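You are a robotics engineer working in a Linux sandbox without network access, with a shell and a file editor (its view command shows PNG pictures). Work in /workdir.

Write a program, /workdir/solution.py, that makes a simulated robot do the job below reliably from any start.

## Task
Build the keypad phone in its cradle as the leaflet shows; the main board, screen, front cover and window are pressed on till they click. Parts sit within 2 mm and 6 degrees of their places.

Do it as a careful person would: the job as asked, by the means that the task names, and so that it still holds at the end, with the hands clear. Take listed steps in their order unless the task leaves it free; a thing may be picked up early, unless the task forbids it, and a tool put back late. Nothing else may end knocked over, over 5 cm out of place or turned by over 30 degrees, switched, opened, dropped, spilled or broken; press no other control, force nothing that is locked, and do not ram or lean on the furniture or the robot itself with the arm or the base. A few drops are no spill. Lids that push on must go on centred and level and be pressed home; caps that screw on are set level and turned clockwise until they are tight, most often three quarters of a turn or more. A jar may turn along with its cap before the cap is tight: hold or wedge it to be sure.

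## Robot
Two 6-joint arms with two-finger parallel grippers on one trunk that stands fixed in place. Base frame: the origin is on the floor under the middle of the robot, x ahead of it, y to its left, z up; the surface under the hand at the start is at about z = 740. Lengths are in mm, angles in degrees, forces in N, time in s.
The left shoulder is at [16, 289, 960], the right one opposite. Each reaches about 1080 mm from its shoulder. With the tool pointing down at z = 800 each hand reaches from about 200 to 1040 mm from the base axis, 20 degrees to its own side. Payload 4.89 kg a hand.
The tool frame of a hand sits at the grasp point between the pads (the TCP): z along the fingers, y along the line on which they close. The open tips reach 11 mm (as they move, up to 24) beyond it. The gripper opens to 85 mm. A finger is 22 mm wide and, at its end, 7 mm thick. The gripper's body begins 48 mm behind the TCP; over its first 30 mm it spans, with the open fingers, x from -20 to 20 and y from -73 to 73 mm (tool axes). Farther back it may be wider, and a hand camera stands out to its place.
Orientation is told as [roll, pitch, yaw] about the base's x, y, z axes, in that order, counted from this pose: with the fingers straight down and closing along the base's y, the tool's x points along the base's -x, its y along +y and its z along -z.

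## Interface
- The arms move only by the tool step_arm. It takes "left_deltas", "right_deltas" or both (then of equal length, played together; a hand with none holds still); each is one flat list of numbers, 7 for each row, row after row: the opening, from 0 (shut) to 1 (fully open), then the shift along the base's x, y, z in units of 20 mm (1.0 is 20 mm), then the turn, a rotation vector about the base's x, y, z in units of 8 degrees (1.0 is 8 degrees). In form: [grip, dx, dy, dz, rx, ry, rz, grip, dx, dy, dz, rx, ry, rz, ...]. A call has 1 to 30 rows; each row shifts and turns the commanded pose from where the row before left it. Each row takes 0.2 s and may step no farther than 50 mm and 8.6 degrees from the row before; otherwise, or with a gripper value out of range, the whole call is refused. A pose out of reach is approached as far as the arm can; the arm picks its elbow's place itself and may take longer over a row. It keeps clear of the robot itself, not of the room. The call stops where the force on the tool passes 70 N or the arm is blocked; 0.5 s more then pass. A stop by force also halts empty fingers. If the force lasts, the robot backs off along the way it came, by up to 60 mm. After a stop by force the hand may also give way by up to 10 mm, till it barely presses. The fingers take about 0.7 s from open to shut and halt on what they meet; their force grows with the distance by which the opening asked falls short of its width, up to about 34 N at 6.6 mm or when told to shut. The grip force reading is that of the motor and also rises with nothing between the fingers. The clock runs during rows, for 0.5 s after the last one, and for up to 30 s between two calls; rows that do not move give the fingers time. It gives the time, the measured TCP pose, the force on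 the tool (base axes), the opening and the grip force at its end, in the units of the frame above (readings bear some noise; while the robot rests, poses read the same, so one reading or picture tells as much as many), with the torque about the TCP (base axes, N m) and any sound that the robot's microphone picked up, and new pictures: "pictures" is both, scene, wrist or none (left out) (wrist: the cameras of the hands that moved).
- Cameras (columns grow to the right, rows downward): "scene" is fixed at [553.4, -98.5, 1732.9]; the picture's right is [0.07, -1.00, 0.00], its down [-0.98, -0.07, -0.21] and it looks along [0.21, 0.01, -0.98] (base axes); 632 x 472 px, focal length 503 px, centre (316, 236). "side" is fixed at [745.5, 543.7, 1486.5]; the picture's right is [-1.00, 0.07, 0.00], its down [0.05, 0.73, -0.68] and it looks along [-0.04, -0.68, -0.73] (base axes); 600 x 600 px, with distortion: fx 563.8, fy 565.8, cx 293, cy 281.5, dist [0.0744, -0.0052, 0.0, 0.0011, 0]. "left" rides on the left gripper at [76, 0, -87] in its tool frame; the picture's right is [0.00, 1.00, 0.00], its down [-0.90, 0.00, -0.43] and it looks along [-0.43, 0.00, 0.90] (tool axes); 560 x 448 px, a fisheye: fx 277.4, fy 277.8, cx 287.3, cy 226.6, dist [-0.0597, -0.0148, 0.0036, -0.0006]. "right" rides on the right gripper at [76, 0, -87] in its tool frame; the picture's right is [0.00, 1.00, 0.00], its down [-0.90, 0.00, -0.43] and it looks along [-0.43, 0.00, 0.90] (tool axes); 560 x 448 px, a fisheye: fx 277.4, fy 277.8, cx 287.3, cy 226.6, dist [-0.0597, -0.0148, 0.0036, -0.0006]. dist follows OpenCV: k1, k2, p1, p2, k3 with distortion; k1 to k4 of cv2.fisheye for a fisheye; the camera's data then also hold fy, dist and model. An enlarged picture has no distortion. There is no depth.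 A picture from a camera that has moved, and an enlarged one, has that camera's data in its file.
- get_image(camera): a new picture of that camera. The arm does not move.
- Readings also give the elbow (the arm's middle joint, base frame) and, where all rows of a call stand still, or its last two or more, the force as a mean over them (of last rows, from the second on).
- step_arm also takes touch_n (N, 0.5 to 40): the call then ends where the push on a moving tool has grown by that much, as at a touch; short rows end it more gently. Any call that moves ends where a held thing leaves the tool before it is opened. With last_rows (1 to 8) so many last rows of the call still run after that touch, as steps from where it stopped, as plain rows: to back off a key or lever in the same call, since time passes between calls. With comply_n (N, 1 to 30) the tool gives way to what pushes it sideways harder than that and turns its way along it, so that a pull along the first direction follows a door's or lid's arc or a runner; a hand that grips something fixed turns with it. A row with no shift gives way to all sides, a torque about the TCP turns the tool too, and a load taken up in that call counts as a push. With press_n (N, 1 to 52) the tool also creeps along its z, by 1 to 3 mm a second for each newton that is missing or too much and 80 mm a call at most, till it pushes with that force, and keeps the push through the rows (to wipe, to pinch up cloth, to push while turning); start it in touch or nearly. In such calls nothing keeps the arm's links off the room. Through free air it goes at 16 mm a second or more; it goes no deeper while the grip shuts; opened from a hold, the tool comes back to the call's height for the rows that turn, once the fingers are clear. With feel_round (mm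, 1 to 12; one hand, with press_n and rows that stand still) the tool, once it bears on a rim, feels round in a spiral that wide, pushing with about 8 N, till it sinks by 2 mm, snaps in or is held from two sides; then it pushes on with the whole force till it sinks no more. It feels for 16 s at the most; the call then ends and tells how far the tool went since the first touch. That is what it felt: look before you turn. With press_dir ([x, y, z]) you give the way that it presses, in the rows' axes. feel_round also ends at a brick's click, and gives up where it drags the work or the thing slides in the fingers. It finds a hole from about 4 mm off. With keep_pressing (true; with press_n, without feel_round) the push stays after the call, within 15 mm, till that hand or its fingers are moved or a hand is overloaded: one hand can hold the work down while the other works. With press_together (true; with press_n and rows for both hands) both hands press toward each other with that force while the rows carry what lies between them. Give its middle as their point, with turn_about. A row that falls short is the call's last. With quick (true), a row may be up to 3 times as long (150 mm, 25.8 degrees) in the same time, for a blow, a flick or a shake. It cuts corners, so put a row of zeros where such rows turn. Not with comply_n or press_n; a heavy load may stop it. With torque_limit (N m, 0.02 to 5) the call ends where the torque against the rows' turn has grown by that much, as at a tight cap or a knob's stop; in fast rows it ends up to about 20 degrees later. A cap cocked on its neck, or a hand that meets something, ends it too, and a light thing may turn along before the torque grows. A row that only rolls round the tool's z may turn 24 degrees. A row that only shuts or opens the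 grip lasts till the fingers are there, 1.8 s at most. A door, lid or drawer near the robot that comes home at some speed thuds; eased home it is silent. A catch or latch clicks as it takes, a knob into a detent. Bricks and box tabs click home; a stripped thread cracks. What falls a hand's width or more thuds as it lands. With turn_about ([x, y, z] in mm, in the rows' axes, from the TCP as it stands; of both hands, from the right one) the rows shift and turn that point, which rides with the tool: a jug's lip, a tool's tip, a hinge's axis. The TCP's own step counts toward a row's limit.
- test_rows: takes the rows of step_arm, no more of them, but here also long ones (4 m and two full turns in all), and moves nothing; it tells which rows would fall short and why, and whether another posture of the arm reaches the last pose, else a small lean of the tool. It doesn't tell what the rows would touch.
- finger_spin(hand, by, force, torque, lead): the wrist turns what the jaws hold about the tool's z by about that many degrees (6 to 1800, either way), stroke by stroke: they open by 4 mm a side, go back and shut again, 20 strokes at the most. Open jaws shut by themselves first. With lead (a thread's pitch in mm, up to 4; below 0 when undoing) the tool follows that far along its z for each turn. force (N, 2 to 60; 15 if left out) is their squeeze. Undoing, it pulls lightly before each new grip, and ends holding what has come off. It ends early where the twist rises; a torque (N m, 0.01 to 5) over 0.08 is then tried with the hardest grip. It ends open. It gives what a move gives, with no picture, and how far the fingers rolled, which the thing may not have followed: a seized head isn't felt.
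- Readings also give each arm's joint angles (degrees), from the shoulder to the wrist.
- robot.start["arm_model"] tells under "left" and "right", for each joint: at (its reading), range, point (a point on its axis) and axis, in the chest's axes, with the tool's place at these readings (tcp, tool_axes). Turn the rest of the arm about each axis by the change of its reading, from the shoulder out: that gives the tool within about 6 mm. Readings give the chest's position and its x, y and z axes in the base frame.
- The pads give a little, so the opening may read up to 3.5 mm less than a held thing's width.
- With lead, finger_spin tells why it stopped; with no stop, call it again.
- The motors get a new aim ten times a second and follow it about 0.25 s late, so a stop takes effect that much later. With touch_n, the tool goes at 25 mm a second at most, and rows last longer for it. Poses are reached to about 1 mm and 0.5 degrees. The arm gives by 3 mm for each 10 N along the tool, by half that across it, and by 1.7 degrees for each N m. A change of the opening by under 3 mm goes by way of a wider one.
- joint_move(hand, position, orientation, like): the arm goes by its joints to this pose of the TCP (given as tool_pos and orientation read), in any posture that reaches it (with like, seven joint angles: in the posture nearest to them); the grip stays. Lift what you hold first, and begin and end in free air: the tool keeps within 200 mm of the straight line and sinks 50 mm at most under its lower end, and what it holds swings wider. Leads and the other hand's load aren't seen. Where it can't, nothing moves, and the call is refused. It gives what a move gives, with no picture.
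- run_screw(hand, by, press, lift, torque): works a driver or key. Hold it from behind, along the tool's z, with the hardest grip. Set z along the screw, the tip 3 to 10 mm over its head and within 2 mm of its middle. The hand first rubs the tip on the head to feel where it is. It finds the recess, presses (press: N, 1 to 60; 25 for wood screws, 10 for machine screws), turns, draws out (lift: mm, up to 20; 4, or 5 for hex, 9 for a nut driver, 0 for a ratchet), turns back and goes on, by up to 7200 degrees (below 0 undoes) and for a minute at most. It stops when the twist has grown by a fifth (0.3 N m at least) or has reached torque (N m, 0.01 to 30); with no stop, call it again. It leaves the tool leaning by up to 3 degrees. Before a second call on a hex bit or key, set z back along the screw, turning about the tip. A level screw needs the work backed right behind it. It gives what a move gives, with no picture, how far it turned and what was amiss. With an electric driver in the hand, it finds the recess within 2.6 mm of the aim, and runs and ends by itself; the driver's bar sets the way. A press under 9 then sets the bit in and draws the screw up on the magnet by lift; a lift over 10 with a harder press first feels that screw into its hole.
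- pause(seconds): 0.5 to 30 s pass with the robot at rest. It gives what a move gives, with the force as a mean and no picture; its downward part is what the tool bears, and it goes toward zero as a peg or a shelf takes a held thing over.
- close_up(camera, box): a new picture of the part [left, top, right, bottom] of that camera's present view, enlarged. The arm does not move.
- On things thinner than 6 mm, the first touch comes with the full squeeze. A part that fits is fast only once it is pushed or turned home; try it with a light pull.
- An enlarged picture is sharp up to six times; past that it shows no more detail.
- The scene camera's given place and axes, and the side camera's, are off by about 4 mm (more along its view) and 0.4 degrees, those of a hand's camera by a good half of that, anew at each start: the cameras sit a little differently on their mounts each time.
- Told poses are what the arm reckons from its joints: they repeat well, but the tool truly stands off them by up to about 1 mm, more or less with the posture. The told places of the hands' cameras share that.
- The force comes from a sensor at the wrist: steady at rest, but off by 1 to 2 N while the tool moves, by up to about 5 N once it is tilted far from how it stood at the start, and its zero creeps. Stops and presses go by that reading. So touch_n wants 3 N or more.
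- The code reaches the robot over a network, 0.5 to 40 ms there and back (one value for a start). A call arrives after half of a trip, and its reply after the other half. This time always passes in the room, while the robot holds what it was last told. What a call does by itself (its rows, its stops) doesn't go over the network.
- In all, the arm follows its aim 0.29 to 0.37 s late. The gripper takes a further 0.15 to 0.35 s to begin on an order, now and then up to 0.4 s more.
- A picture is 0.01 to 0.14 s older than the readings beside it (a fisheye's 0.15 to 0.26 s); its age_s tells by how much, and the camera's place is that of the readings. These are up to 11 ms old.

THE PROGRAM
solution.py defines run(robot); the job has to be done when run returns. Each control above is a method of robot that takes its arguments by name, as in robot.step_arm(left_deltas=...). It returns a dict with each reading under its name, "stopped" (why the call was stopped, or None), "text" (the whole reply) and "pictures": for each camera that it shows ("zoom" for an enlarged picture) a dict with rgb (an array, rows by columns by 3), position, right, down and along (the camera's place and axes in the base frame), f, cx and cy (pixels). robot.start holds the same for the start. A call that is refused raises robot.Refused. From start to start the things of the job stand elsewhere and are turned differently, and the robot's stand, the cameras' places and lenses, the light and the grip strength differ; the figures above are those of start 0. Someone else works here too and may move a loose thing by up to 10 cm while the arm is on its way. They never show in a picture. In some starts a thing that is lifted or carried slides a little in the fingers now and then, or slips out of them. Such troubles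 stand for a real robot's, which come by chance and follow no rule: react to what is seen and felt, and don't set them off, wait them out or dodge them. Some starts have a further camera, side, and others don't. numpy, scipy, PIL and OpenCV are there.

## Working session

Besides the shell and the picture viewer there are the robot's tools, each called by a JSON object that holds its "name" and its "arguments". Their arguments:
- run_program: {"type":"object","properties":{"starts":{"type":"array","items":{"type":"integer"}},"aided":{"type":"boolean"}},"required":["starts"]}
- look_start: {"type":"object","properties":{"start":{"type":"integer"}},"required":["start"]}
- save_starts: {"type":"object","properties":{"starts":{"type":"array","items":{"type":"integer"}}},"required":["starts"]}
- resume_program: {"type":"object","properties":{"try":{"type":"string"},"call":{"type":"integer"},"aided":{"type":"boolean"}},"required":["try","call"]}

Start 0 reads:
t: 0.0
left_tool_pos: [548.5, 115.4, 1030.0]
left_orientation: [0.0, 0.0, 0.0]
left_force: [0.0, 0.0, 0.0]
left_wrist_torque: [0.0, 0.0, 0.0]
left_grip_width: 85.1
left_grasp_force: 0.0
left_joint angles: [18.5, 11.1, 0.0, 94.4, 105.5, 90.0, 18.5]
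left_elbow: [136.0, 387.0, 1377.1]
right_tool_pos: [549.2, -363.4, 1068.4]
right_orientation: [-0.1, 0.0, 0.0]
right_force: [0.0, 0.0, 0.0]
right_wrist_torque: [0.0, 0.0, 0.0]
right_grip_width: 85.1
right_grasp_force: 0.0
right_joint angles: [-9.2, -1.5, 0.0, 102.5, 101.0, 90.1, -9.2]
right_elbow: [50.0, -410.9, 1385.0]
chest position: [0.1, -0.0, 959.9]
chest axes: [[1.0, 0.0, 0.0], [0.0, 1.0, 0.0], [0.0, 0.0, 1.0]]
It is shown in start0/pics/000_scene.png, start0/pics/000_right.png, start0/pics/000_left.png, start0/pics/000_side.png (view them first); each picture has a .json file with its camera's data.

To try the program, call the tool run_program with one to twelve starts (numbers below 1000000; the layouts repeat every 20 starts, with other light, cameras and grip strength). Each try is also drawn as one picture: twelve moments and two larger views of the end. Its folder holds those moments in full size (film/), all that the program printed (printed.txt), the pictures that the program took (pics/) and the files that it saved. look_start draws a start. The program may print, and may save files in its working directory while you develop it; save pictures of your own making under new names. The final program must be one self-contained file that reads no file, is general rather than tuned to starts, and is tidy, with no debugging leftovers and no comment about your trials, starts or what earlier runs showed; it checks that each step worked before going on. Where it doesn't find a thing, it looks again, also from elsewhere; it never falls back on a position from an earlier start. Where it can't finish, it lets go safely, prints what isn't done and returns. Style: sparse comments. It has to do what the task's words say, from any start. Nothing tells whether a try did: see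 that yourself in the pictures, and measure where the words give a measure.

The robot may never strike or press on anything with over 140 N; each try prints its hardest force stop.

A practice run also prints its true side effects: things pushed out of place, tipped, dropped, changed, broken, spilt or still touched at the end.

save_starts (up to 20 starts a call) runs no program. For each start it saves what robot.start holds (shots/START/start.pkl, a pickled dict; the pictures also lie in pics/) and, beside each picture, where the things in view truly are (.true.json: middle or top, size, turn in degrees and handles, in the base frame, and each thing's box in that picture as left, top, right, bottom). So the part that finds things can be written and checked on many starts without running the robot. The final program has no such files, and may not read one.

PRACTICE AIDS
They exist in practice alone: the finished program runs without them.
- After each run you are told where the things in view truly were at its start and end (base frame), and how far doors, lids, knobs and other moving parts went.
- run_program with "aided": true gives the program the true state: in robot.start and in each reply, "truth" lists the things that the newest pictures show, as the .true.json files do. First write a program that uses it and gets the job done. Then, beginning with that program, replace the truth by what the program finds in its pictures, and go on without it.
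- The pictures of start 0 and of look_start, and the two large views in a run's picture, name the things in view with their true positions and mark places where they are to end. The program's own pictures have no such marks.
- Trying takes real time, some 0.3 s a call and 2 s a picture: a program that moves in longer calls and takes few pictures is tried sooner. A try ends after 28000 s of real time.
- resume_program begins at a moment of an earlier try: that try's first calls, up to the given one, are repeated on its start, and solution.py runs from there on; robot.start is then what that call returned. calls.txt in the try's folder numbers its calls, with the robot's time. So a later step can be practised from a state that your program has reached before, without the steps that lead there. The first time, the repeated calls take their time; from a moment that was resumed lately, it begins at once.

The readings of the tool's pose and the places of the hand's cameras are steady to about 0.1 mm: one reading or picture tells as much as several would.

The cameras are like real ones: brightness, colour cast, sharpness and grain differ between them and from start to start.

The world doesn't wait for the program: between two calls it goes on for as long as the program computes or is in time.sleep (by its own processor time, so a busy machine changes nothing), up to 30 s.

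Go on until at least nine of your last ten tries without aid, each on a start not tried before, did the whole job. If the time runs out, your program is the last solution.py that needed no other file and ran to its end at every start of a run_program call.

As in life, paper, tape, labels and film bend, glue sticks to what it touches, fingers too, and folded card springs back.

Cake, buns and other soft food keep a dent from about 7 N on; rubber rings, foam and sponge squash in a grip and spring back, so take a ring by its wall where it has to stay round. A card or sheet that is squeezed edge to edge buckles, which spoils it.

```bash
cd /workdir; ls -laR . | head -50; cat start0/pics/*.json | head -150; nproc; free -g; python3 -c "import cv2, scipy, numpy; print(cv2.__version__, scipy.__version__, numpy.__version__)"
```

```text
.:
total 16
drwxr-xr-x  4 agent agent 4096 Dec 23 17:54 .
drwxr-xr-x 22 root  root  4096 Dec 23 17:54 ..
drwxr-xr-x  2 agent agent 4096 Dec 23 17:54 pics
drwxr-xr-x  3 agent agent 4096 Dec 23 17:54 start0

./pics:
total 8
drwxr-xr-x 2 agent agent 4096 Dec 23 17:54 .
drwxr-xr-x 4 agent agent 4096 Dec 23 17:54 ..

./start0:
total 12
drwxr-xr-x 3 agent agent 4096 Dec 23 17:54 .
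drwxr-xr-x 4 agent agent 4096 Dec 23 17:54 ..
drwxr-xr-x 2 agent agent 4096 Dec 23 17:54 pics

./start0/pics:
total 1824
drwxr-xr-x 2 agent agent   4096 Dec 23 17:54 .
drwxr-xr-x 3 agent agent   4096 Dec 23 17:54 ..
-rw-r--r-- 1 agent agent    271 Jan  1  1970 000_left.json
-rw-r--r-- 1 agent agent 394027 Jan  1  1970 000_left.png
-rw-r--r-- 1 agent agent    272 Jan  1  1970 000_right.json
-rw-r--r-- 1 agent agent 363219 Jan  1  1970 000_right.png
-rw-r--r-- 1 agent agent    195 Jan  1  1970 000_scene.json
-rw-r--r-- 1 agent agent 496790 Jan  1  1970 000_scene.png
-rw-r--r-- 1 agent agent    271 Jan  1  1970 000_side.json
-rw-r--r-- 1 agent agent 577625 Jan  1  1970 000_side.png
{"position": [471.9, 115.8, 1117.1], "right": [0.0013, 1.0, -0.0002], "down": [0.9019, -0.001, 0.4319], "along": [0.4319, -0.0007, -0.9019], "f": 277.4, "cx": 287.3, "cy": 226.6, "fy": 277.8, "dist": [-0.0597, -0.0148, 0.0036, -0.0006], "model": "fisheye", "age_s": 0.25}{"position": [473.7, -362.8, 1155.6], "right": [0.0008, 1.0, -0.002], "down": [0.9016, 0.0002, 0.4326], "along": [0.4326, -0.0021, -0.9016], "f": 277.4, "cx": 287.3, "cy": 226.6, "fy": 277.8, "dist": [-0.0597, -0.0148, 0.0036, -0.0006], "model": "fisheye", "age_s": 0.229}{"position": [553.4, -98.5, 1732.9], "right": [0.0673, -0.9977, 0.0], "down": [-0.9759, -0.0659, -0.2079], "along": [0.2074, 0.014, -0.9781], "f": 502.9, "cx": 316.0, "cy": 236.0, "age_s": 0.091}{"position": [745.5, 543.7, 1486.5], "right": [-0.9979, 0.0655, 0.0], "down": [0.0481, 0.7329, -0.6786], "along": [-0.0445, -0.6772, -0.7345], "f": 563.8, "cx": 293.0, "cy": 281.5, "fy": 565.8, "dist": [0.0744, -0.0052, 0.0, 0.0011, 0], "model": "radial", "age_s": 0.092}2
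               total        used        free      shared  buff/cache   available
Mem:               3           0           3           0           0           3
Swap:              0           0           0
4.12.0 1.16.1 2.3.5
```

View /workdir/start0/pics/000_scene.png

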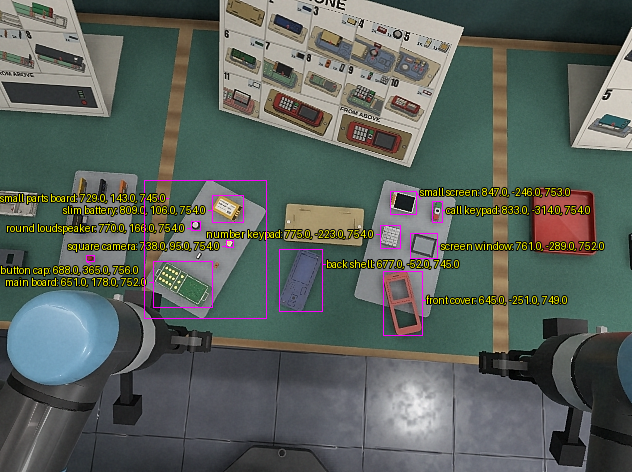

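View /workdir/start0/pics/000_side.png

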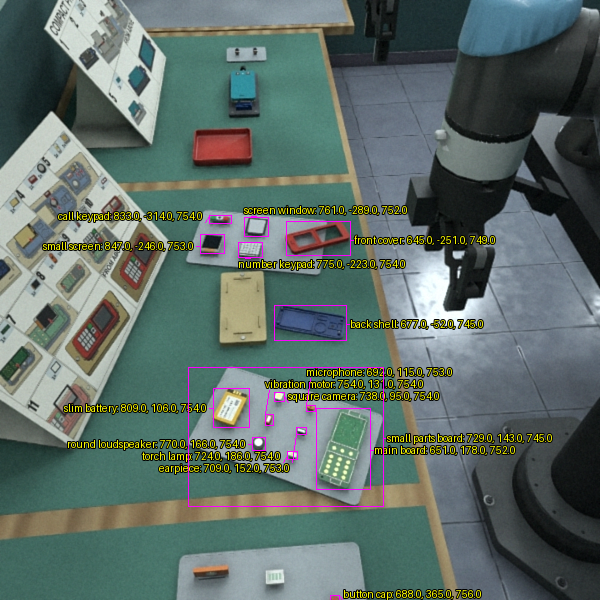

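View /workdir/start0/pics/000_left.png

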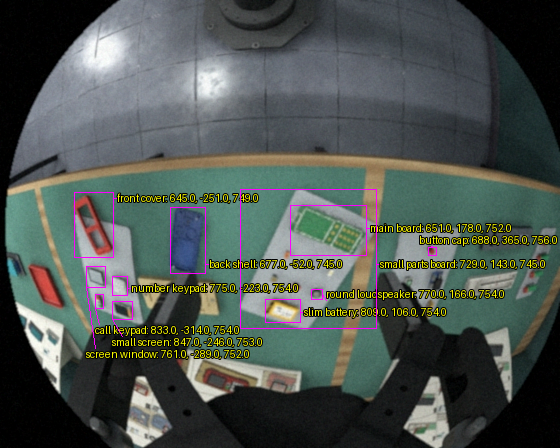

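View /workdir/start0/pics/000_right.png

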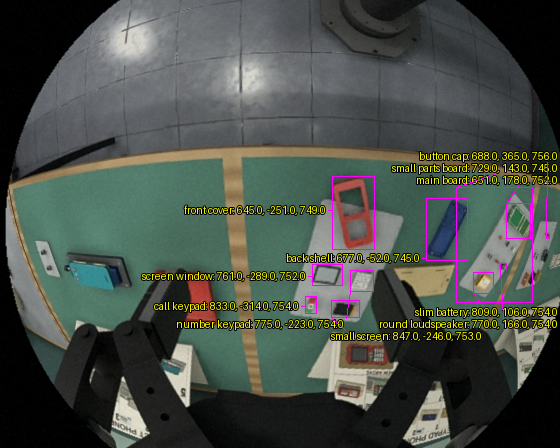

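{"name": "save_starts", "arguments": {"starts": [0,1,2,3,4,5,6,7,8,9,10,11,12,13,14,15,16,17,18,19]}}

```text
shots/0: start.pkl, pics/000_scene.true.json, pics/000_right.true.json, pics/000_left.true.json, pics/000_side.true.json
shots/1: start.pkl, pics/000_scene.true.json, pics/000_right.true.json, pics/000_left.true.json, pics/000_side.true.json
shots/2: start.pkl, pics/000_scene.true.json, pics/000_right.true.json, pics/000_left.true.json, pics/000_side.true.json
shots/3: start.pkl, pics/000_scene.true.json, pics/000_right.true.json, pics/000_left.true.json, pics/000_side.true.json
shots/4: start.pkl, pics/000_scene.true.json, pics/000_right.true.json, pics/000_left.true.json, pics/000_side.true.json
shots/5: start.pkl, pics/000_scene.true.json, pics/000_right.true.json, pics/000_left.true.json, pics/000_side.true.json
shots/6: start.pkl, pics/000_scene.true.json, pics/000_right.true.json, pics/000_left.true.json, pics/000_side.true.json
shots/7: start.pkl, pics/000_scene.true.json, pics/000_right.true.json, pics/000_left.true.json, pics/000_side.true.json
shots/8: start.pkl, pics/000_scene.true.json, pics/000_right.true.json, pics/000_left.true.json, pics/000_side.true.json
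shots/9: start.pkl, pics/000_scene.true.json, pics/000_right.true.json, pics/000_left.true.json, pics/000_side.true.json
shots/10: start.pkl, pics/000_scene.true.json, pics/000_right.true.json, pics/000_left.true.json, pics/000_side.true.json
shots/11: start.pkl, pics/000_scene.true.json, pics/000_right.true.json, pics/000_left.true.json, pics/000_side.true.json
shots/12: start.pkl, pics/000_scene.true.json, pics/000_right.true.json, pics/000_left.true.json, pics/000_side.true.json
shots/13: start.pkl, pics/000_scene.true.json, pics/000_right.true.json, pics/000_left.true.json, pics/000_side.true.json
shots/14: start.pkl, pics/000_scene.true.json, pics/000_right.true.json, pics/000_left.true.json, pics/000_side.true.json
shots/15: start.pkl, pics/000_scene.true.json, pics/000_right.true.json, pics/000_left.true.json, pics/000_side.true.json
shots/16: start.pkl, pics/000_scene.true.json, pics/000_right.true.json, pics/000_left.true.json, pics/000_side.true.json
shots/17: start.pkl, pics/000_scene.true.json, pics/000_right.true.json, pics/000_left.true.json, pics/000_side.true.json
shots/18: start.pkl, pics/000_scene.true.json, pics/000_right.true.json, pics/000_left.true.json, pics/000_side.true.json
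shots/19: start.pkl, pics/000_scene.true.json, pics/000_right.true.json, pics/000_left.true.json, pics/000_side.true.json
```

```bash
cd /workdir; ls shots shots/0 shots/0/* | head -60; cat shots/0/pics/*scene*true.json 2>/dev/null || cat shots/0/*scene*true.json
```

```text
shots/0/start.pkl

shots:
0
1
10
11
12
13
14
15
16
17
18
19
2
3
4
5
6
7
8
9

shots/0:
pics
start.pkl

shots/0/pics:
000_left.json
000_left.png
000_left.true.json
000_right.json
000_right.png
000_right.true.json
000_scene.json
000_scene.png
000_scene.true.json
000_side.json
000_side.png
000_side.true.json
{"time_s": 0.0, "things": [{"name": "back shell", "centre": [677.0, -52.0, 745.0], "size": [118.0, 50.0, 11.0], "yaw": 163.0, "tilt": 0, "foot_top_z": [740.0, 751.0], "box": [279, 249, 322, 311]}, {"name": "slim battery", "centre": [809.0, 106.0, 754.0], "size": [53.0, 34.0, 5.0], "yaw": -114.0, "tilt": 0, "foot_top_z": [751.0, 756.0], "box": [212, 195, 243, 222]}, {"name": "round loudspeaker", "centre": [770.0, 166.0, 754.0], "size": [18.0, 18.0, 5.0], "yaw": -114.0, "tilt": 0, "foot_top_z": [751.0, 756.0], "box": [191, 221, 200, 230]}, {"name": "vibration motor", "centre": [754.0, 131.0, 754.0], "size": [14.0, 7.0, 5.0], "yaw": -114.0, "tilt": 0, "foot_top_z": [751.0, 756.0]}, {"name": "square camera", "centre": [738.0, 95.0, 754.0], "size": [11.0, 11.0, 5.0], "yaw": -114.0, "tilt": 0, "foot_top_z": [751.0, 756.0], "box": [226, 240, 233, 247]}, {"name": "torch lamp", "centre": [724.0, 186.0, 754.0], "size": [6.0, 13.0, 5.0], "yaw": -114.0, "tilt": 0, "foot_top_z": [751.0, 756.0]}, {"name": "earpiece", "centre": [709.0, 152.0, 753.0], "size": [6.0, 14.0, 3.0], "yaw": -114.0, "tilt": 0, "foot_top_z": [751.0, 754.0]}, {"name": "microphone", "centre": [692.0, 115.0, 753.0], "size": [5.0, 12.0, 3.0],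 "yaw": -114.0, "tilt": 0, "foot_top_z": [751.0, 754.0]}, {"name": "number keypad", "centre": [775.0, -223.0, 754.0], "size": [32.0, 40.0, 6.0], "yaw": -102.0, "tilt": 0, "foot_top_z": [751.0, 757.0], "box": [380, 225, 400, 248]}, {"name": "call keypad", "centre": [833.0, -314.0, 754.0], "size": [13.0, 40.0, 6.0], "yaw": -102.0, "tilt": 0, "foot_top_z": [751.0, 757.0], "box": [432, 201, 442, 222]}, {"name": "main board", "centre": [651.0, 178.0, 752.0], "size": [112.0, 45.0, 3.0], "yaw": -114.0, "tilt": 0, "foot_top_z": [751.0, 754.0], "box": [153, 261, 212, 307]}, {"name": "small screen", "centre": [847.0, -246.0, 753.0], "size": [46.0, 36.0, 3.0], "yaw": -102.0, "tilt": 0, "foot_top_z": [751.0, 754.0], "box": [390, 191, 416, 214]}, {"name": "front cover", "centre": [645.0, -251.0, 749.0], "size": [118.0, 50.0, 10.0], "yaw": 16.0, "tilt": 0, "foot_top_z": [744.0, 754.0], "box": [383, 271, 422, 335]}, {"name": "screen window", "centre": [761.0, -289.0, 752.0], "size": [46.0, 40.0, 2.0], "yaw": -102.0, "tilt": 0, "foot_top_z": [751.0, 752.0], "box": [410, 233, 437, 258]}, {"name": "small parts board", "centre": [729.0, 143.0, 745.0], "size": [140.0, 250.0, 11.0], "yaw": -114.0, "tilt": 0, "foot_top_z": [740.0, 751.0], "box": [144, 180, 266, 318]}, {"name": "button cap", "centre": [688.0, 365.0, 756.0], "size": [10.0, 10.0, 10.0], "yaw": -90.0, "tilt": 0, "foot_top_z": [751.0, 761.0], "box": [86, 255, 94, 261]}]}
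```

```bash
cd /workdir; cat > solution.py <<'EOF'
import numpy as np
def run(robot):
    print({k:(v if k!='pictures' else list(v)) for k,v in robot.start.items()})
    for box in ([215,0,345,100],[300,0,460,120],[215,60,345,160],[310,80,440,180],[270,190,375,270],[260,240,345,320],[170,175,270,265],[140,230,240,325],[355,175,460,265],[360,255,450,340]):
        r=robot.close_up(camera='scene',box=box)
        print({k:v for k,v in r['pictures']['zoom'].items() if k!='rgb'}, r['pictures']['zoom']['rgb'].shape, r['text'])
EOF
python3 - <<'EOF'
import pickle
d=pickle.load(open('shots/0/start.pkl','rb'))
for k,v in d.items():
    if k!='pictures': print(k, v)
import cv2, numpy as np
ims=[cv2.imread(f'shots/{i}/pics/000_scene.png') for i in range(20)]
print([i.shape for i in ims])
EOF
```

```text
stopped None
text t: 0.0
left_tool_pos: [548.5, 115.4, 1030.0]
left_orientation: [0.0, 0.0, 0.0]
left_force: [0.0, 0.0, 0.0]
left_wrist_torque: [0.0, 0.0, 0.0]
left_grip_width: 85.1
left_grasp_force: 0.0
left_joint angles: [18.5, 11.1, 0.0, 94.4, 105.5, 90.0, 18.5]
left_elbow: [136.0, 387.0, 1377.1]
right_tool_pos: [549.2, -363.4, 1068.4]
right_orientation: [-0.1, 0.0, 0.0]
right_force: [0.0, 0.0, 0.0]
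right_wrist_torque: [0.0, 0.0, 0.0]
right_grip_width: 85.1
right_grasp_force: 0.0
right_joint angles: [-9.2, -1.5, 0.0, 102.5, 101.0, 90.1, -9.2]
right_elbow: [50.0, -410.9, 1385.0]
chest position: [0.1, -0.0, 959.9]
chest axes: [[1.0, 0.0, 0.0], [0.0, 1.0, 0.0], [0.0, 0.0, 1.0]]
t 0.0
left_tool_pos [548.5, 115.4, 1030.0]
left_orientation [0.0, 0.0, 0.0]
left_force [0.0, 0.0, 0.0]
left_wrist_torque [0.0, 0.0, 0.0]
left_grip_width 85.1
left_grasp_force 0.0
left_joint angles [18.5, 11.1, 0.0, 94.4, 105.5, 90.0, 18.5]
left_elbow [136.0, 387.0, 1377.1]
right_tool_pos [549.2, -363.4, 1068.4]
right_orientation [-0.1, 0.0, 0.0]
right_force [0.0, 0.0, 0.0]
right_wrist_torque [0.0, 0.0, 0.0]
right_grip_width 85.1
right_grasp_force 0.0
right_joint angles [-9.2, -1.5, 0.0, 102.5, 101.0, 90.1, -9.2]
right_elbow [50.0, -410.9, 1385.0]
chest position [0.1, -0.0, 959.9]
chest axes [[1.0, 0.0, 0.0], [0.0, 1.0, 0.0], [0.0, 0.0, 1.0]]
arm_model {'left': {'at': [18.49, 11.14, 0.0, 94.41, 105.55, 90.0, 18.49], 'range': [[-170.0, 170.0], [-95.0, 112.0], [0.0, 0.0], [2.0, 164.0], [-66.0, 273.0], [-170.0, 170.0], [-175.0, 175.0]], 'point': [[60.0, 420.0, 0.0], [16.2, 289.1, 0.0], [16.2, 289.1, 0.0], [135.7, 387.3, 417.0], [493.8, 267.6, 311.9], [453.6, 147.1, 311.9], [548.4, 115.4, 211.9]], 'axis': [[0.0, 0.0, -1.0], [0.3171, 0.9484, 0.0], [0.0, 0.0, 0.0], [0.3171, 0.9484, 0.0], [-0.3171, -0.9484, 0.0], [0.9484, -0.3171, -0.0001], [0.0001, 0.0, 1.0]], 'slides': [False, False, False, False, False, False, False], 'tcp': [548.4, 115.4, 69.9], 'tool_axes': [[-1.0, 0.0, 0.0001], [0.0, 1.0, 0.0], [-0.0001, 0.0, -1.0]]}, 'right': {'at': [-9.15, -1.51, 0.0, 102.45, 101.0, 90.09, -9.16], 'range': [[-170.0, 170.0], [-95.0, 112.0], [0.0, 0.0], [2.0, 164.0], [-66.0, 273.0], [-170.0, 170.0], [-175.0, 175.0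]], 'point': [[60.0, -420.0, 0.0], [81.9, -283.8, 0.0], [81.9, -283.8, 0.0], [50.0, -411.3, 424.9], [430.0, -472.5, 350.5], [450.2, -347.1, 350.5], [549.0, -363.2, 250.6]], 'axis': [[0.0, 0.0, 1.0], [0.159, 0.9873, 0.0], [0.0, 0.0, 0.0], [0.159, 0.9873, 0.0], [-0.159, -0.9873, 0.0], [-0.9873, 0.159, -0.001], [0.0007, -0.0018, -1.0]], 'slides': [False, False, False, False, False, False, False], 'tcp': [549.1, -363.5, 108.5], 'tool_axes': [[-1.0, -0.0002, -0.0007], [-0.0002, 1.0, -0.0018], [0.0007, -0.0018, -1.0]]}}
[(472, 632, 3), (472, 632, 3), (472, 632, 3), (472, 632, 3), (472, 632, 3), (472, 632, 3), (472, 632, 3), (472, 632, 3), (472, 632, 3), (472, 632, 3), (472, 632, 3), (472, 632, 3), (472, 632, 3), (472, 632, 3), (472, 632, 3), (472, 632, 3), (472, 632, 3), (472, 632, 3), (472, 632, 3), (472, 632, 3)]
```

{"name": "run_program", "arguments": {"starts": [0], "aided": true}}

```text
start 0: the program ran to its end; ended at 0 s after 10 calls; force stops 0; side effects: none; picture: runs/002_start0/film.png
truly, at the start (base frame, mm): back shell middle [677.0, -52.0, 745.0], turned 163.0 degrees; slim battery middle [809.0, 106.0, 754.0], turned -114.0 degrees; round loudspeaker middle [770.0, 166.0, 754.0], turned -114.0 degrees; vibration motor middle [754.0, 131.0, 754.0], turned -114.0 degrees; square camera middle [738.0, 95.0, 754.0], turned -114.0 degrees; torch lamp middle [724.0, 186.0, 754.0], turned -114.0 degrees; earpiece middle [709.0, 152.0, 753.0], turned -114.0 degrees; microphone middle [692.0, 115.0, 753.0], turned -114.0 degrees; number keypad middle [775.0, -223.0, 754.0], turned -102.0 degrees; call keypad middle [833.0, -314.0, 754.0], turned -102.0 degrees; main board middle [651.0, 178.0, 752.0], turned -114.0 degrees; small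 screen middle [847.0, -246.0, 753.0], turned -102.0 degrees; front cover middle [645.0, -251.0, 749.0], turned 16.0 degrees; screen window middle [761.0, -289.0, 752.0], turned -102.0 degrees; small parts board middle [729.0, 143.0, 745.0], turned -114.0 degrees; button cap middle [688.0, 365.0, 756.0], turned -90.0 degrees
truly, at the end (base frame, mm): back shell middle [677.0, -52.0, 745.0], turned 163.0 degrees; slim battery middle [809.0, 106.0, 754.0], turned -114.0 degrees; round loudspeaker middle [770.0, 166.0, 754.0], turned -114.0 degrees; vibration motor middle [754.0, 131.0, 754.0], turned -114.0 degrees; square camera middle [738.0, 95.0, 754.0], turned -114.0 degrees; torch lamp middle [724.0, 186.0, 754.0], turned -114.0 degrees; earpiece middle [709.0, 152.0, 753.0], turned -114.0 degrees; microphone middle [692.0, 115.0, 753.0], turned -114.0 degrees; number keypad middle [775.0, -223.0, 754.0], turned -102.0 degrees; call keypad middle [833.0, -314.0, 754.0], turned -102.0 degrees; main board middle [651.0, 178.0, 752.0], turned -114.0 degrees; small screen middle [847.0, -246.0, 753.0], turned -102.0 degrees; front cover middle [645.0, -251.0, 749.0], turned 16.0 degrees; screen window middle [761.0, -289.0, 752.0], turned -102.0 degrees; small parts board middle [729.0, 143.0, 745.0], turned -114.0 degrees; button cap middle [688.0, 365.0, 756.0], turned -90.0 degrees
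074,  0.014 , -0.9781]), 'f': 1977.9, 'cx': 64.3, 'cy': 928.3, 'age_s': 0.068} (472, 632, 3) 3.93 times; it has an f, cx and cy of its own
{'position': array([ 553.4,  -98.5, 1732.9]), 'right': array([ 0.0673, -0.9977,  0.    ]), 'down': array([-0.9759, -0.0659, -0.2079]), 'along': array([ 0.2074,  0.014 , -0.9781]), 'f': 2373.5, 'cx': 485.9, 'cy': 830.7, 'age_s': 0.108} (472, 632, 3) 4.72 times; it has an f, cx and cy of its own
{'position': array([ 553.4,  -98.5, 1732.9]), 'right': array([ 0.0673, -0.9977,  0.    ]), 'down': array([-0.9759, -0.0659, -0.2079]), 'along': array([ 0.2074,  0.014 , -0.9781]), 'f': 2373.5, 'cx': 37.5, 'cy': 736.3, 'age_s': 0.071} (472, 632, 3) 4.72 times; it has an f, cx and cy of its own
{'position': array([ 553.4,  -98.5, 1732.9]), 'right': array([ 0.0673, -0.9977,  0.    ]), 'down': array([-0.9759, -0.0659, -0.2079]), 'along': array([ 0.2074,  0.014 , -0.9781]), 'f': 2966.8, 'cx': 277.6, 'cy': 271.4, 'age_s': 0.111} (472, 632, 3) 5.90 times; it has an f, cx and cy of its own
{'position': array([ 553.4,  -98.5, 1732.9]), 'right': array([ 0.0673, -0.9977,  0.    ]), 'down': array([-0.9759, -0.0659, -0.2079]), 'along': array([ 0.2074,  0.014 , -0.9781]), 'f': 2966.8, 'cx': 395.6, 'cy': -23.6, 'age_s': 0.084} (472, 632, 3) 5.90 times; it has an f, cx and cy of its own
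{'position': array([ 553.4,  -98.5, 1732.9]), 'right': array([ 0.0673, -0.9977,  0.    ]), 'down': array([-0.9759, -0.0659, -0.2079]), 'along': array([ 0.2074,  0.014 , -0.9781]), 'f': 2637.2, 'cx': 819.5, 'cy': 319.9, 'age_s': 0.114} (472, 632, 3) 5.24 times; it has an f, cx and cy of its own
{'position': array([ 553.4,  -98.5, 1732.9]), 'right': array([ 0.0673, -0.9977,  0.    ]), 'down': array([-0.9759, -0.0659, -0.2079]), 'along': array([ 0.2074,  0.014 , -0.9781]), 'f': 2498.4, 'cx': 942.0, 'cy': 29.8, 'age_s': 0.098} (472, 632, 3) 4.97 times; it has an f, cx and cy of its own
{'position': array([ 553.4,  -98.5, 1732.9]), 'right': array([ 0.0673, -0.9977,  0.    ]), 'down': array([-0.9759, -0.0659, -0.2079]), 'along': array([ 0.2074,  0.014 , -0.9781]), 'f': 2637.2, 'cx': -163.9, 'cy': 319.9, 'age_s': 0.061} (472, 632, 3) 5.24 times; it has an f, cx and cy of its own
{'position': array([ 553.4,  -98.5, 1732.9]), 'right': array([ 0.0673, -0.9977,  0.    ]), 'down': array([-0.9759, -0.0659, -0.2079]), 'along': array([ 0.2074,  0.014 , -0.9781]), 'f': 2792.3, 'cx': -178.2, 'cy': -105.5, 'age_s': 0.091} (472, 632, 3) 5.55 times; it has an f, cx and cy of its own
```

```bash
cd /workdir; ls -R runs | head -80; head -c 3000 runs/002_start0/printed.txt | tail -c 500; cat runs/002_start0/calls.txt
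cat > mont.py <<'EOF'
import sys, cv2, numpy as np
def mont(ims, cols, out, scale=1.0, labels=None):
    ims=[cv2.imread(i) if isinstance(i,str) else i for i in ims]
    if scale!=1: ims=[cv2.resize(i,None,fx=scale,fy=scale,interpolation=cv2.INTER_CUBIC if scale>1 else cv2.INTER_AREA) for i in ims]
    h=max(i.shape[0] for i in ims); w=max(i.shape[1] for i in ims)
    rows=(len(ims)+cols-1)//cols
    M=np.zeros((h*rows,w*cols,3),np.uint8)
    for k,i in enumerate(ims):
        if i.ndim==2: i=cv2.cvtColor(i,cv2.COLOR_GRAY2BGR)
        i=i.copy()
        if labels: cv2.putText(i,str(labels[k]),(3,14),0,0.45,(0,255,255),1)
        M[k//cols*h:k//cols*h+i.shape[0],k%cols*w:k%cols*w+i.shape[1]]=i
    cv2.imwrite(out,M)
if __name__=='__main__':
    mont(sys.argv[4:],int(sys.argv[2]),sys.argv[1],float(sys.argv[3]),labels=[s.split('/')[-1] for s in sys.argv[4:]])
EOF
mkdir -p v; python3 mont.py v/a.png 2 1.3 $(ls runs/002_start0/pics/*zoom*.png | head -4); python3 mont.py v/b.png 3 1 $(ls runs/002_start0/pics/*zoom*.png | tail -6)
```

```text
runs:
002_start0

runs/002_start0:
calls.txt
film
film.png
pics
printed.txt
solution.py

runs/002_start0/film:
00_0s.png
01_0s.png
02_0s.png
03_0s.png
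04_0s.png
05_0s.png
06_0s.png
07_0s.png
08_0s.png
09_0s.png
10_0s.png
11_0s.png

runs/002_start0/pics:
000_left.json
000_left.png
000_right.json
000_right.png
000_scene.json
000_scene.png
000_side.json
000_side.png
001_zoom.json
001_zoom.png
002_zoom.json
002_zoom.png
003_zoom.json
003_zoom.png
004_zoom.json
004_zoom.png
005_zoom.json
005_zoom.png
006_zoom.json
006_zoom.png
007_zoom.json
007_zoom.png
008_zoom.json
008_zoom.png
009_zoom.json
009_zoom.png
010_zoom.json
010_zoom.png
'size': [5.0, 12.0, 3.0], 'yaw': -114.0, 'tilt': 0, 'foot_top_z': [751.0, 754.0]}, {'name': 'number keypad', 'centre': [775.0, -223.0, 754.0], 'size': [32.0, 40.0, 6.0], 'yaw': -102.0, 'tilt': 0, 'foot_top_z': [751.0, 757.0]}, {'name': 'call keypad', 'centre': [833.0, -314.0, 754.0], 'size': [13.0, 40.0, 6.0], 'yaw': -102.0, 'tilt': 0, 'foot_top_z': [751.0, 757.0]}, {'name': 'main board', 'centre': [651.0, 178.0, 752.0], 'size': [112.0, 45.0, 3.0], 'yaw': -114.0, 'tilt': 0, 'foot_top_z': [751.0,1 0.1 s close_up
2 0.1 s close_up
3 0.1 s close_up
4 0.2 s close_up
5 0.2 s close_up
6 0.3 s close_up
7 0.3 s close_up
8 0.3 s close_up
9 0.4 s close_up
10 0.4 s close_up
```

View /workdir/v/a.png

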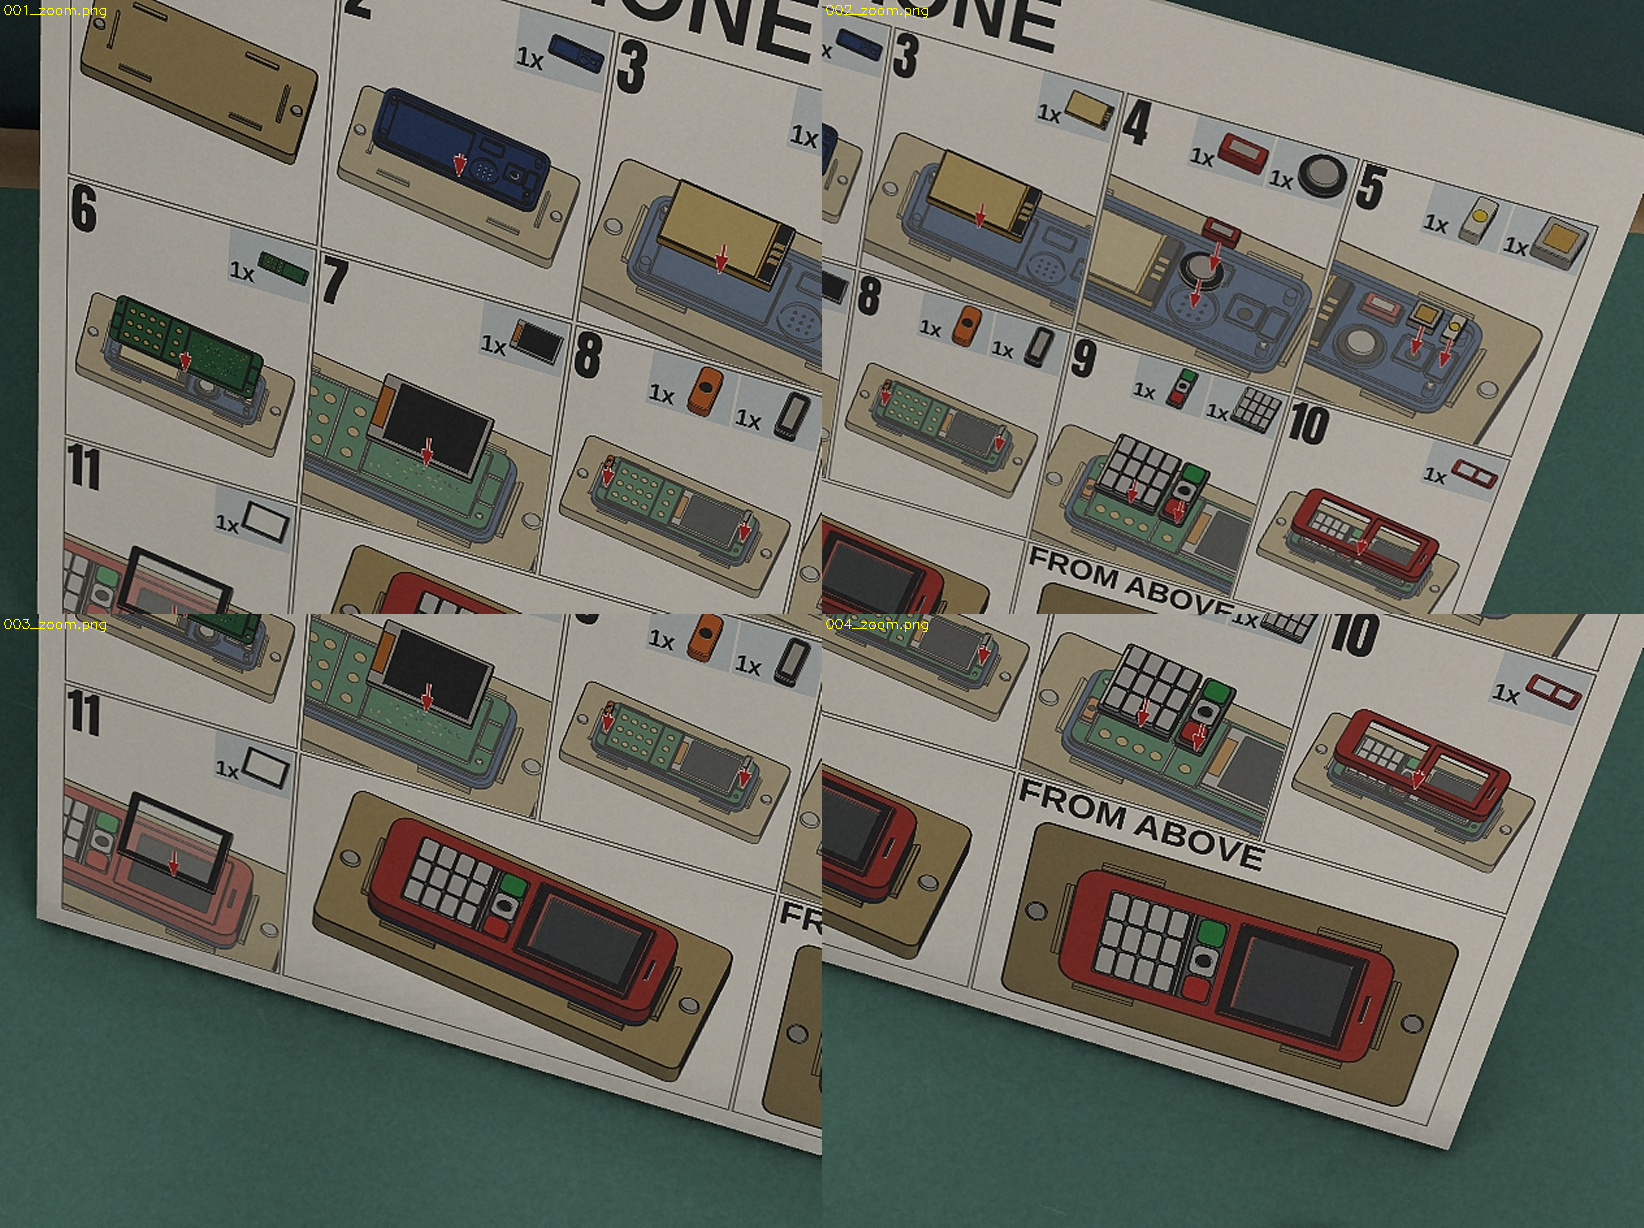

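View /workdir/v/b.png

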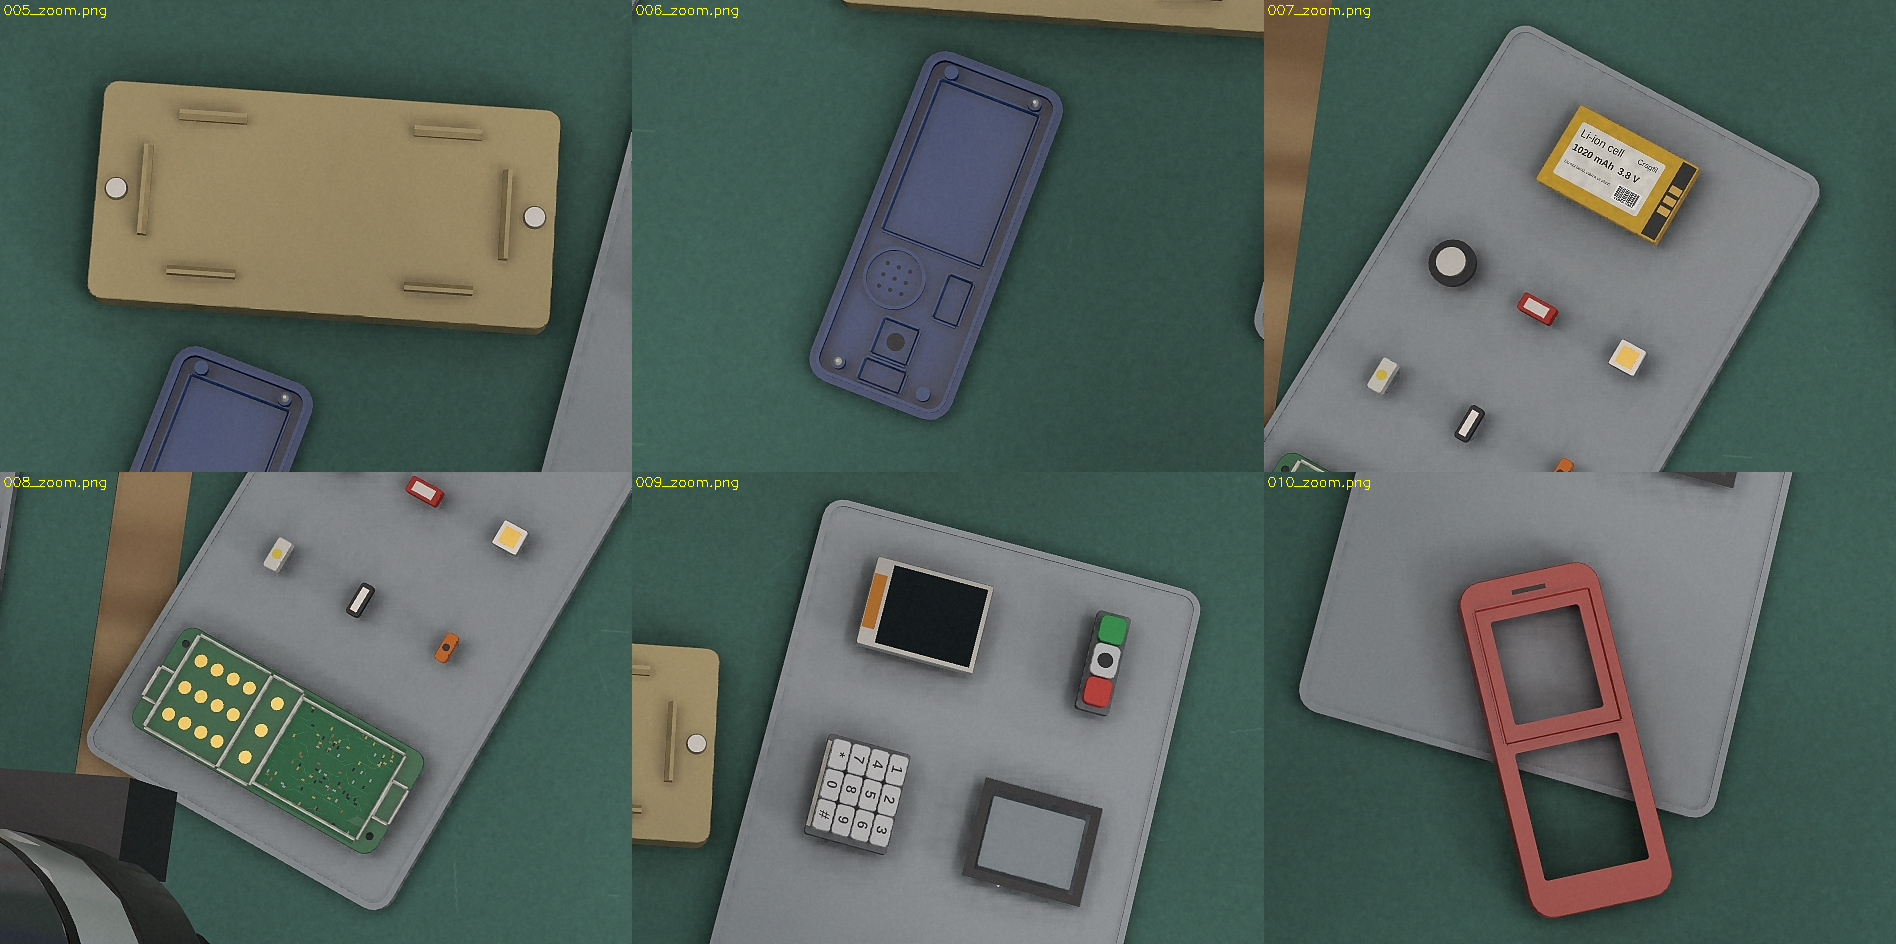

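View /workdir/runs/002_start0/film.png

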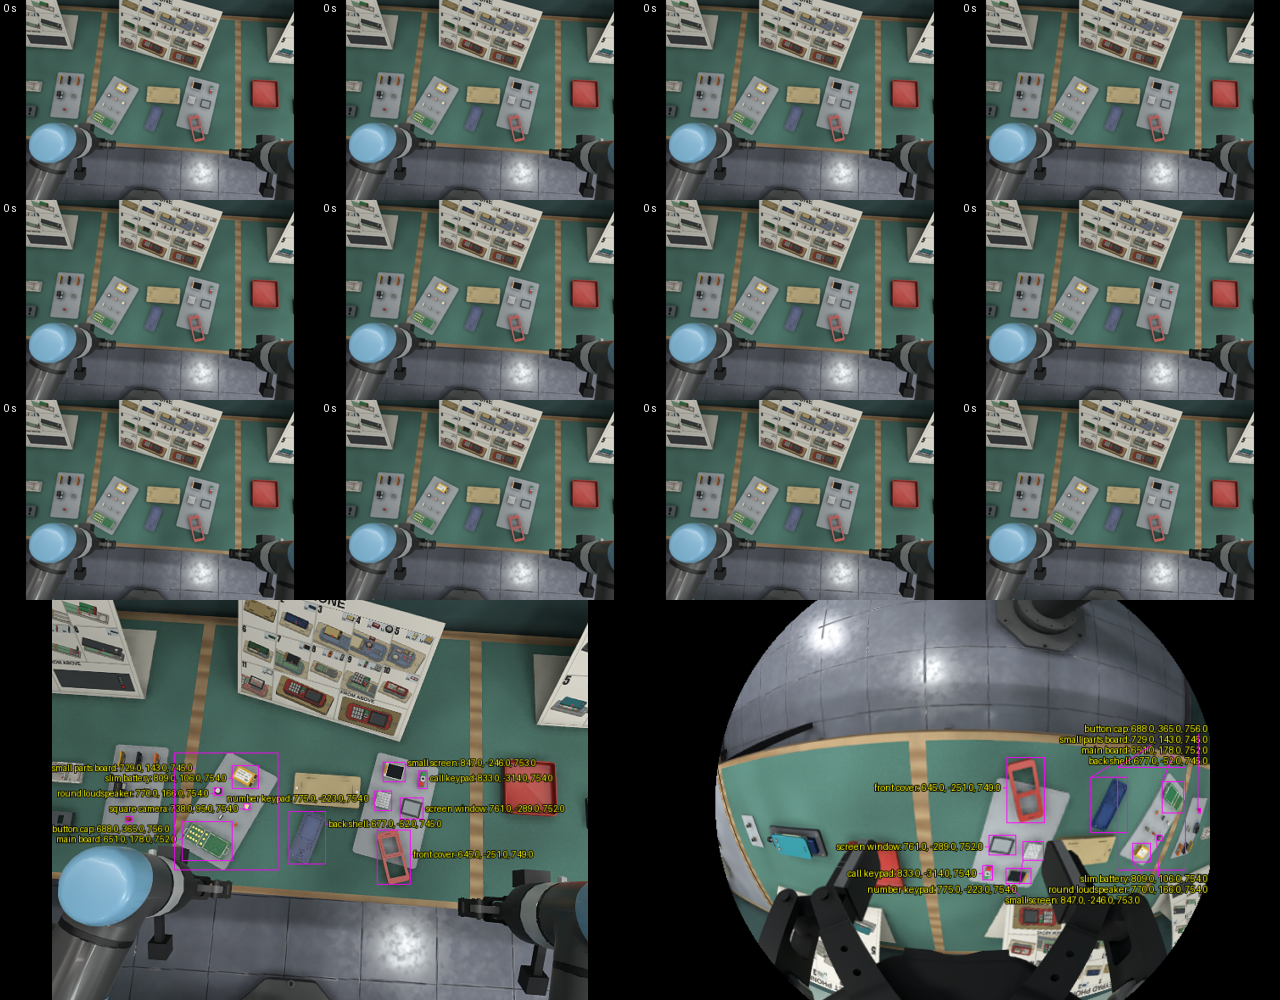

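```bash
cd /workdir; python3 - <<'EOF'
import pickle, cv2, numpy as np, json
from mont import mont
ims=[]
for i in range(20):
    d=pickle.load(open(f'shots/{i}/start.pkl','rb'))
    ims.append(d['pictures']['scene']['rgb'][:,:,::-1])
    p=d['pictures']['scene']
    print(i, list(d['pictures']), p['position'], p['along'], p['f'], p.get('model'), d['left_tool_pos'], d['right_tool_pos'], d['chest position'], d['pictures']['left'].get('model'), d['pictures']['left']['f'])
mont(ims[:9],3,'v/a.png',labels=range(9)); mont(ims[9:],3,'v/b.png',labels=range(9,20))
EOF
```

```text
0 ['scene', 'right', 'left', 'side'] [ 553.4  -98.5 1732.9] [ 0.2074  0.014  -0.9781] 502.9 None [548.5, 115.4, 1030.0] [549.2, -363.4, 1068.4] [0.1, -0.0, 959.9] fisheye 277.4
1 ['scene', 'right', 'left', 'side'] [ 754.6  -60.3 1789. ] [-0.127  -0.0566 -0.9903] 483.1 None [538.0, 156.5, 1082.2] [655.3, -321.3, 1008.6] [-0.1, -0.0, 960.0] fisheye 277.4
2 ['scene', 'right', 'left', 'side'] [ 447.8  -53.9 1729.5] [ 0.1336  0.0127 -0.991 ] 528.9 None [647.9, 276.7, 1044.8] [617.3, -303.1, 1070.3] [-0.2, 0.0, 959.9] fisheye 277.4
3 ['scene', 'right', 'left', 'side'] [ 312.7   49.7 1716. ] [ 0.3097 -0.0207 -0.9506] 626.0 None [628.7, 341.5, 1001.5] [641.2, -237.0, 1006.0] [0.1, -0.1, 960.0] fisheye 277.4
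4 ['scene', 'right', 'left', 'side'] [  58.8  616.5 1113.2] [ 0.6348 -0.7153 -0.2923] 648.4 None [662.5, 283.9, 1033.5] [510.9, -230.6, 1048.4] [0.1, 0.1, 959.9] fisheye 277.4
5 ['scene', 'right', 'left', 'side'] [ 219.   -61.  1709.9] [ 0.3704  0.0103 -0.9288] 614.0 None [538.9, 154.7, 1019.0] [536.9, -322.6, 1005.3] [0.1, 0.1, 960.0] fisheye 277.4
6 ['scene', 'right', 'left', 'side'] [ 227.3  112.8 1714. ] [ 0.3292 -0.0757 -0.9412] 598.3 None [583.3, 288.5, 1077.7] [642.3, -218.0, 1083.5] [0.0, -0.1, 959.9] fisheye 277.4
7 ['scene', 'right', 'left', 'side'] [ 169.7  516.5 1053.4] [ 0.5618 -0.7842 -0.2634] 648.4 None [551.2, 103.5, 991.9] [615.4, -326.9, 1052.9] [-0.1, -0.1, 960.0] fisheye 277.4
8 ['scene', 'right', 'left', 'side'] [ 502.3 -171.2 1723.1] [ 0.1853  0.2071 -0.9606] 570.7 None [543.6, 137.5, 978.7] [634.7, -284.6, 997.5] [-0.0, 0.2, 960.0] fisheye 277.4
9 ['scene', 'right', 'left', 'side'] [ 554.7 -201.3 1692.3] [ 0.1078  0.2113 -0.9714] 527.9 None [669.6, 278.0, 1078.7] [527.9, -188.1, 1087.4] [0.0, 0.2, 960.0] fisheye 277.4
10 ['scene', 'right', 'left', 'side'] [ 529.8  130.  1741.9] [ 0.0929 -0.0321 -0.9952] 471.0 None [514.9, 368.0, 995.0] [546.2, -124.5, 1017.9] [0.0, -0.1, 959.9] fisheye 277.4
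11 ['scene', 'right', 'left', 'side'] [ 213.5  770.2 1039.1] [ 0.51   -0.8327 -0.2157] 643.5 None [659.1, 290.7, 1044.3] [577.1, -235.9, 1072.2] [-0.1, 0.1, 960.1] fisheye 277.4
12 ['scene', 'right', 'left', 'side'] [ 567.5  -69.3 1747.7] [ 0.1907  0.172  -0.9665] 580.0 None [606.5, 362.6, 997.7] [587.0, -165.1, 1063.9] [0.0, -0.1, 960.0] fisheye 277.4
13 ['scene', 'right', 'left', 'side'] [ 368.   179.3 1704. ] [ 0.3231 -0.1074 -0.9403] 632.8 None [668.8, 341.4, 1024.6] [580.3, -221.9, 1053.4] [-0.1, 0.2, 959.9] fisheye 277.4
14 ['scene', 'right', 'left', 'side'] [ 5.863e+02 -9.000e-01  1.742e+03] [ 0.1123  0.03   -0.9932] 494.5 None [516.4, 218.1, 1059.4] [634.6, -260.4, 1065.8] [-0.1, 0.0, 960.1] fisheye 277.4
15 ['scene', 'right', 'left', 'side'] [ 307.6 -102.4 1700.3] [ 0.3478  0.1549 -0.9247] 639.1 None [535.8, 294.7, 1041.4] [635.1, -190.8, 1058.2] [-0.0, 0.1, 960.0] fisheye 277.4
16 ['scene', 'right', 'left', 'side'] [ 959.8  733.8 1819.9] [-0.269  -0.5565 -0.7861] 632.6 None [673.0, 359.5, 1034.3] [617.5, -282.0, 1069.6] [-0.2, -0.1, 960.0] fisheye 277.4
17 ['scene', 'right', 'left', 'side'] [ 381.5   95.5 1710.4] [ 0.3534  0.0142 -0.9354] 572.7 None [626.4, 406.1, 994.8] [546.2, -126.0, 1082.0] [-0.1, -0.0, 959.9] fisheye 277.4
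18 ['scene', 'right', 'left', 'side'] [ 571.4  143.  1723.4] [ 0.2019 -0.0957 -0.9747] 511.4 None [651.2, 353.9, 995.0] [593.8, -228.2, 1067.7] [0.1, -0.0, 959.9] fisheye 277.4
19 ['scene', 'right', 'left', 'side'] [ 596.9  125.3 1743.8] [ 0.1444 -0.0667 -0.9873] 489.6 None [645.4, 315.3, 988.6] [529.1, -184.2, 1078.9] [-0.2, 0.0, 960.0] fisheye 277.4
```

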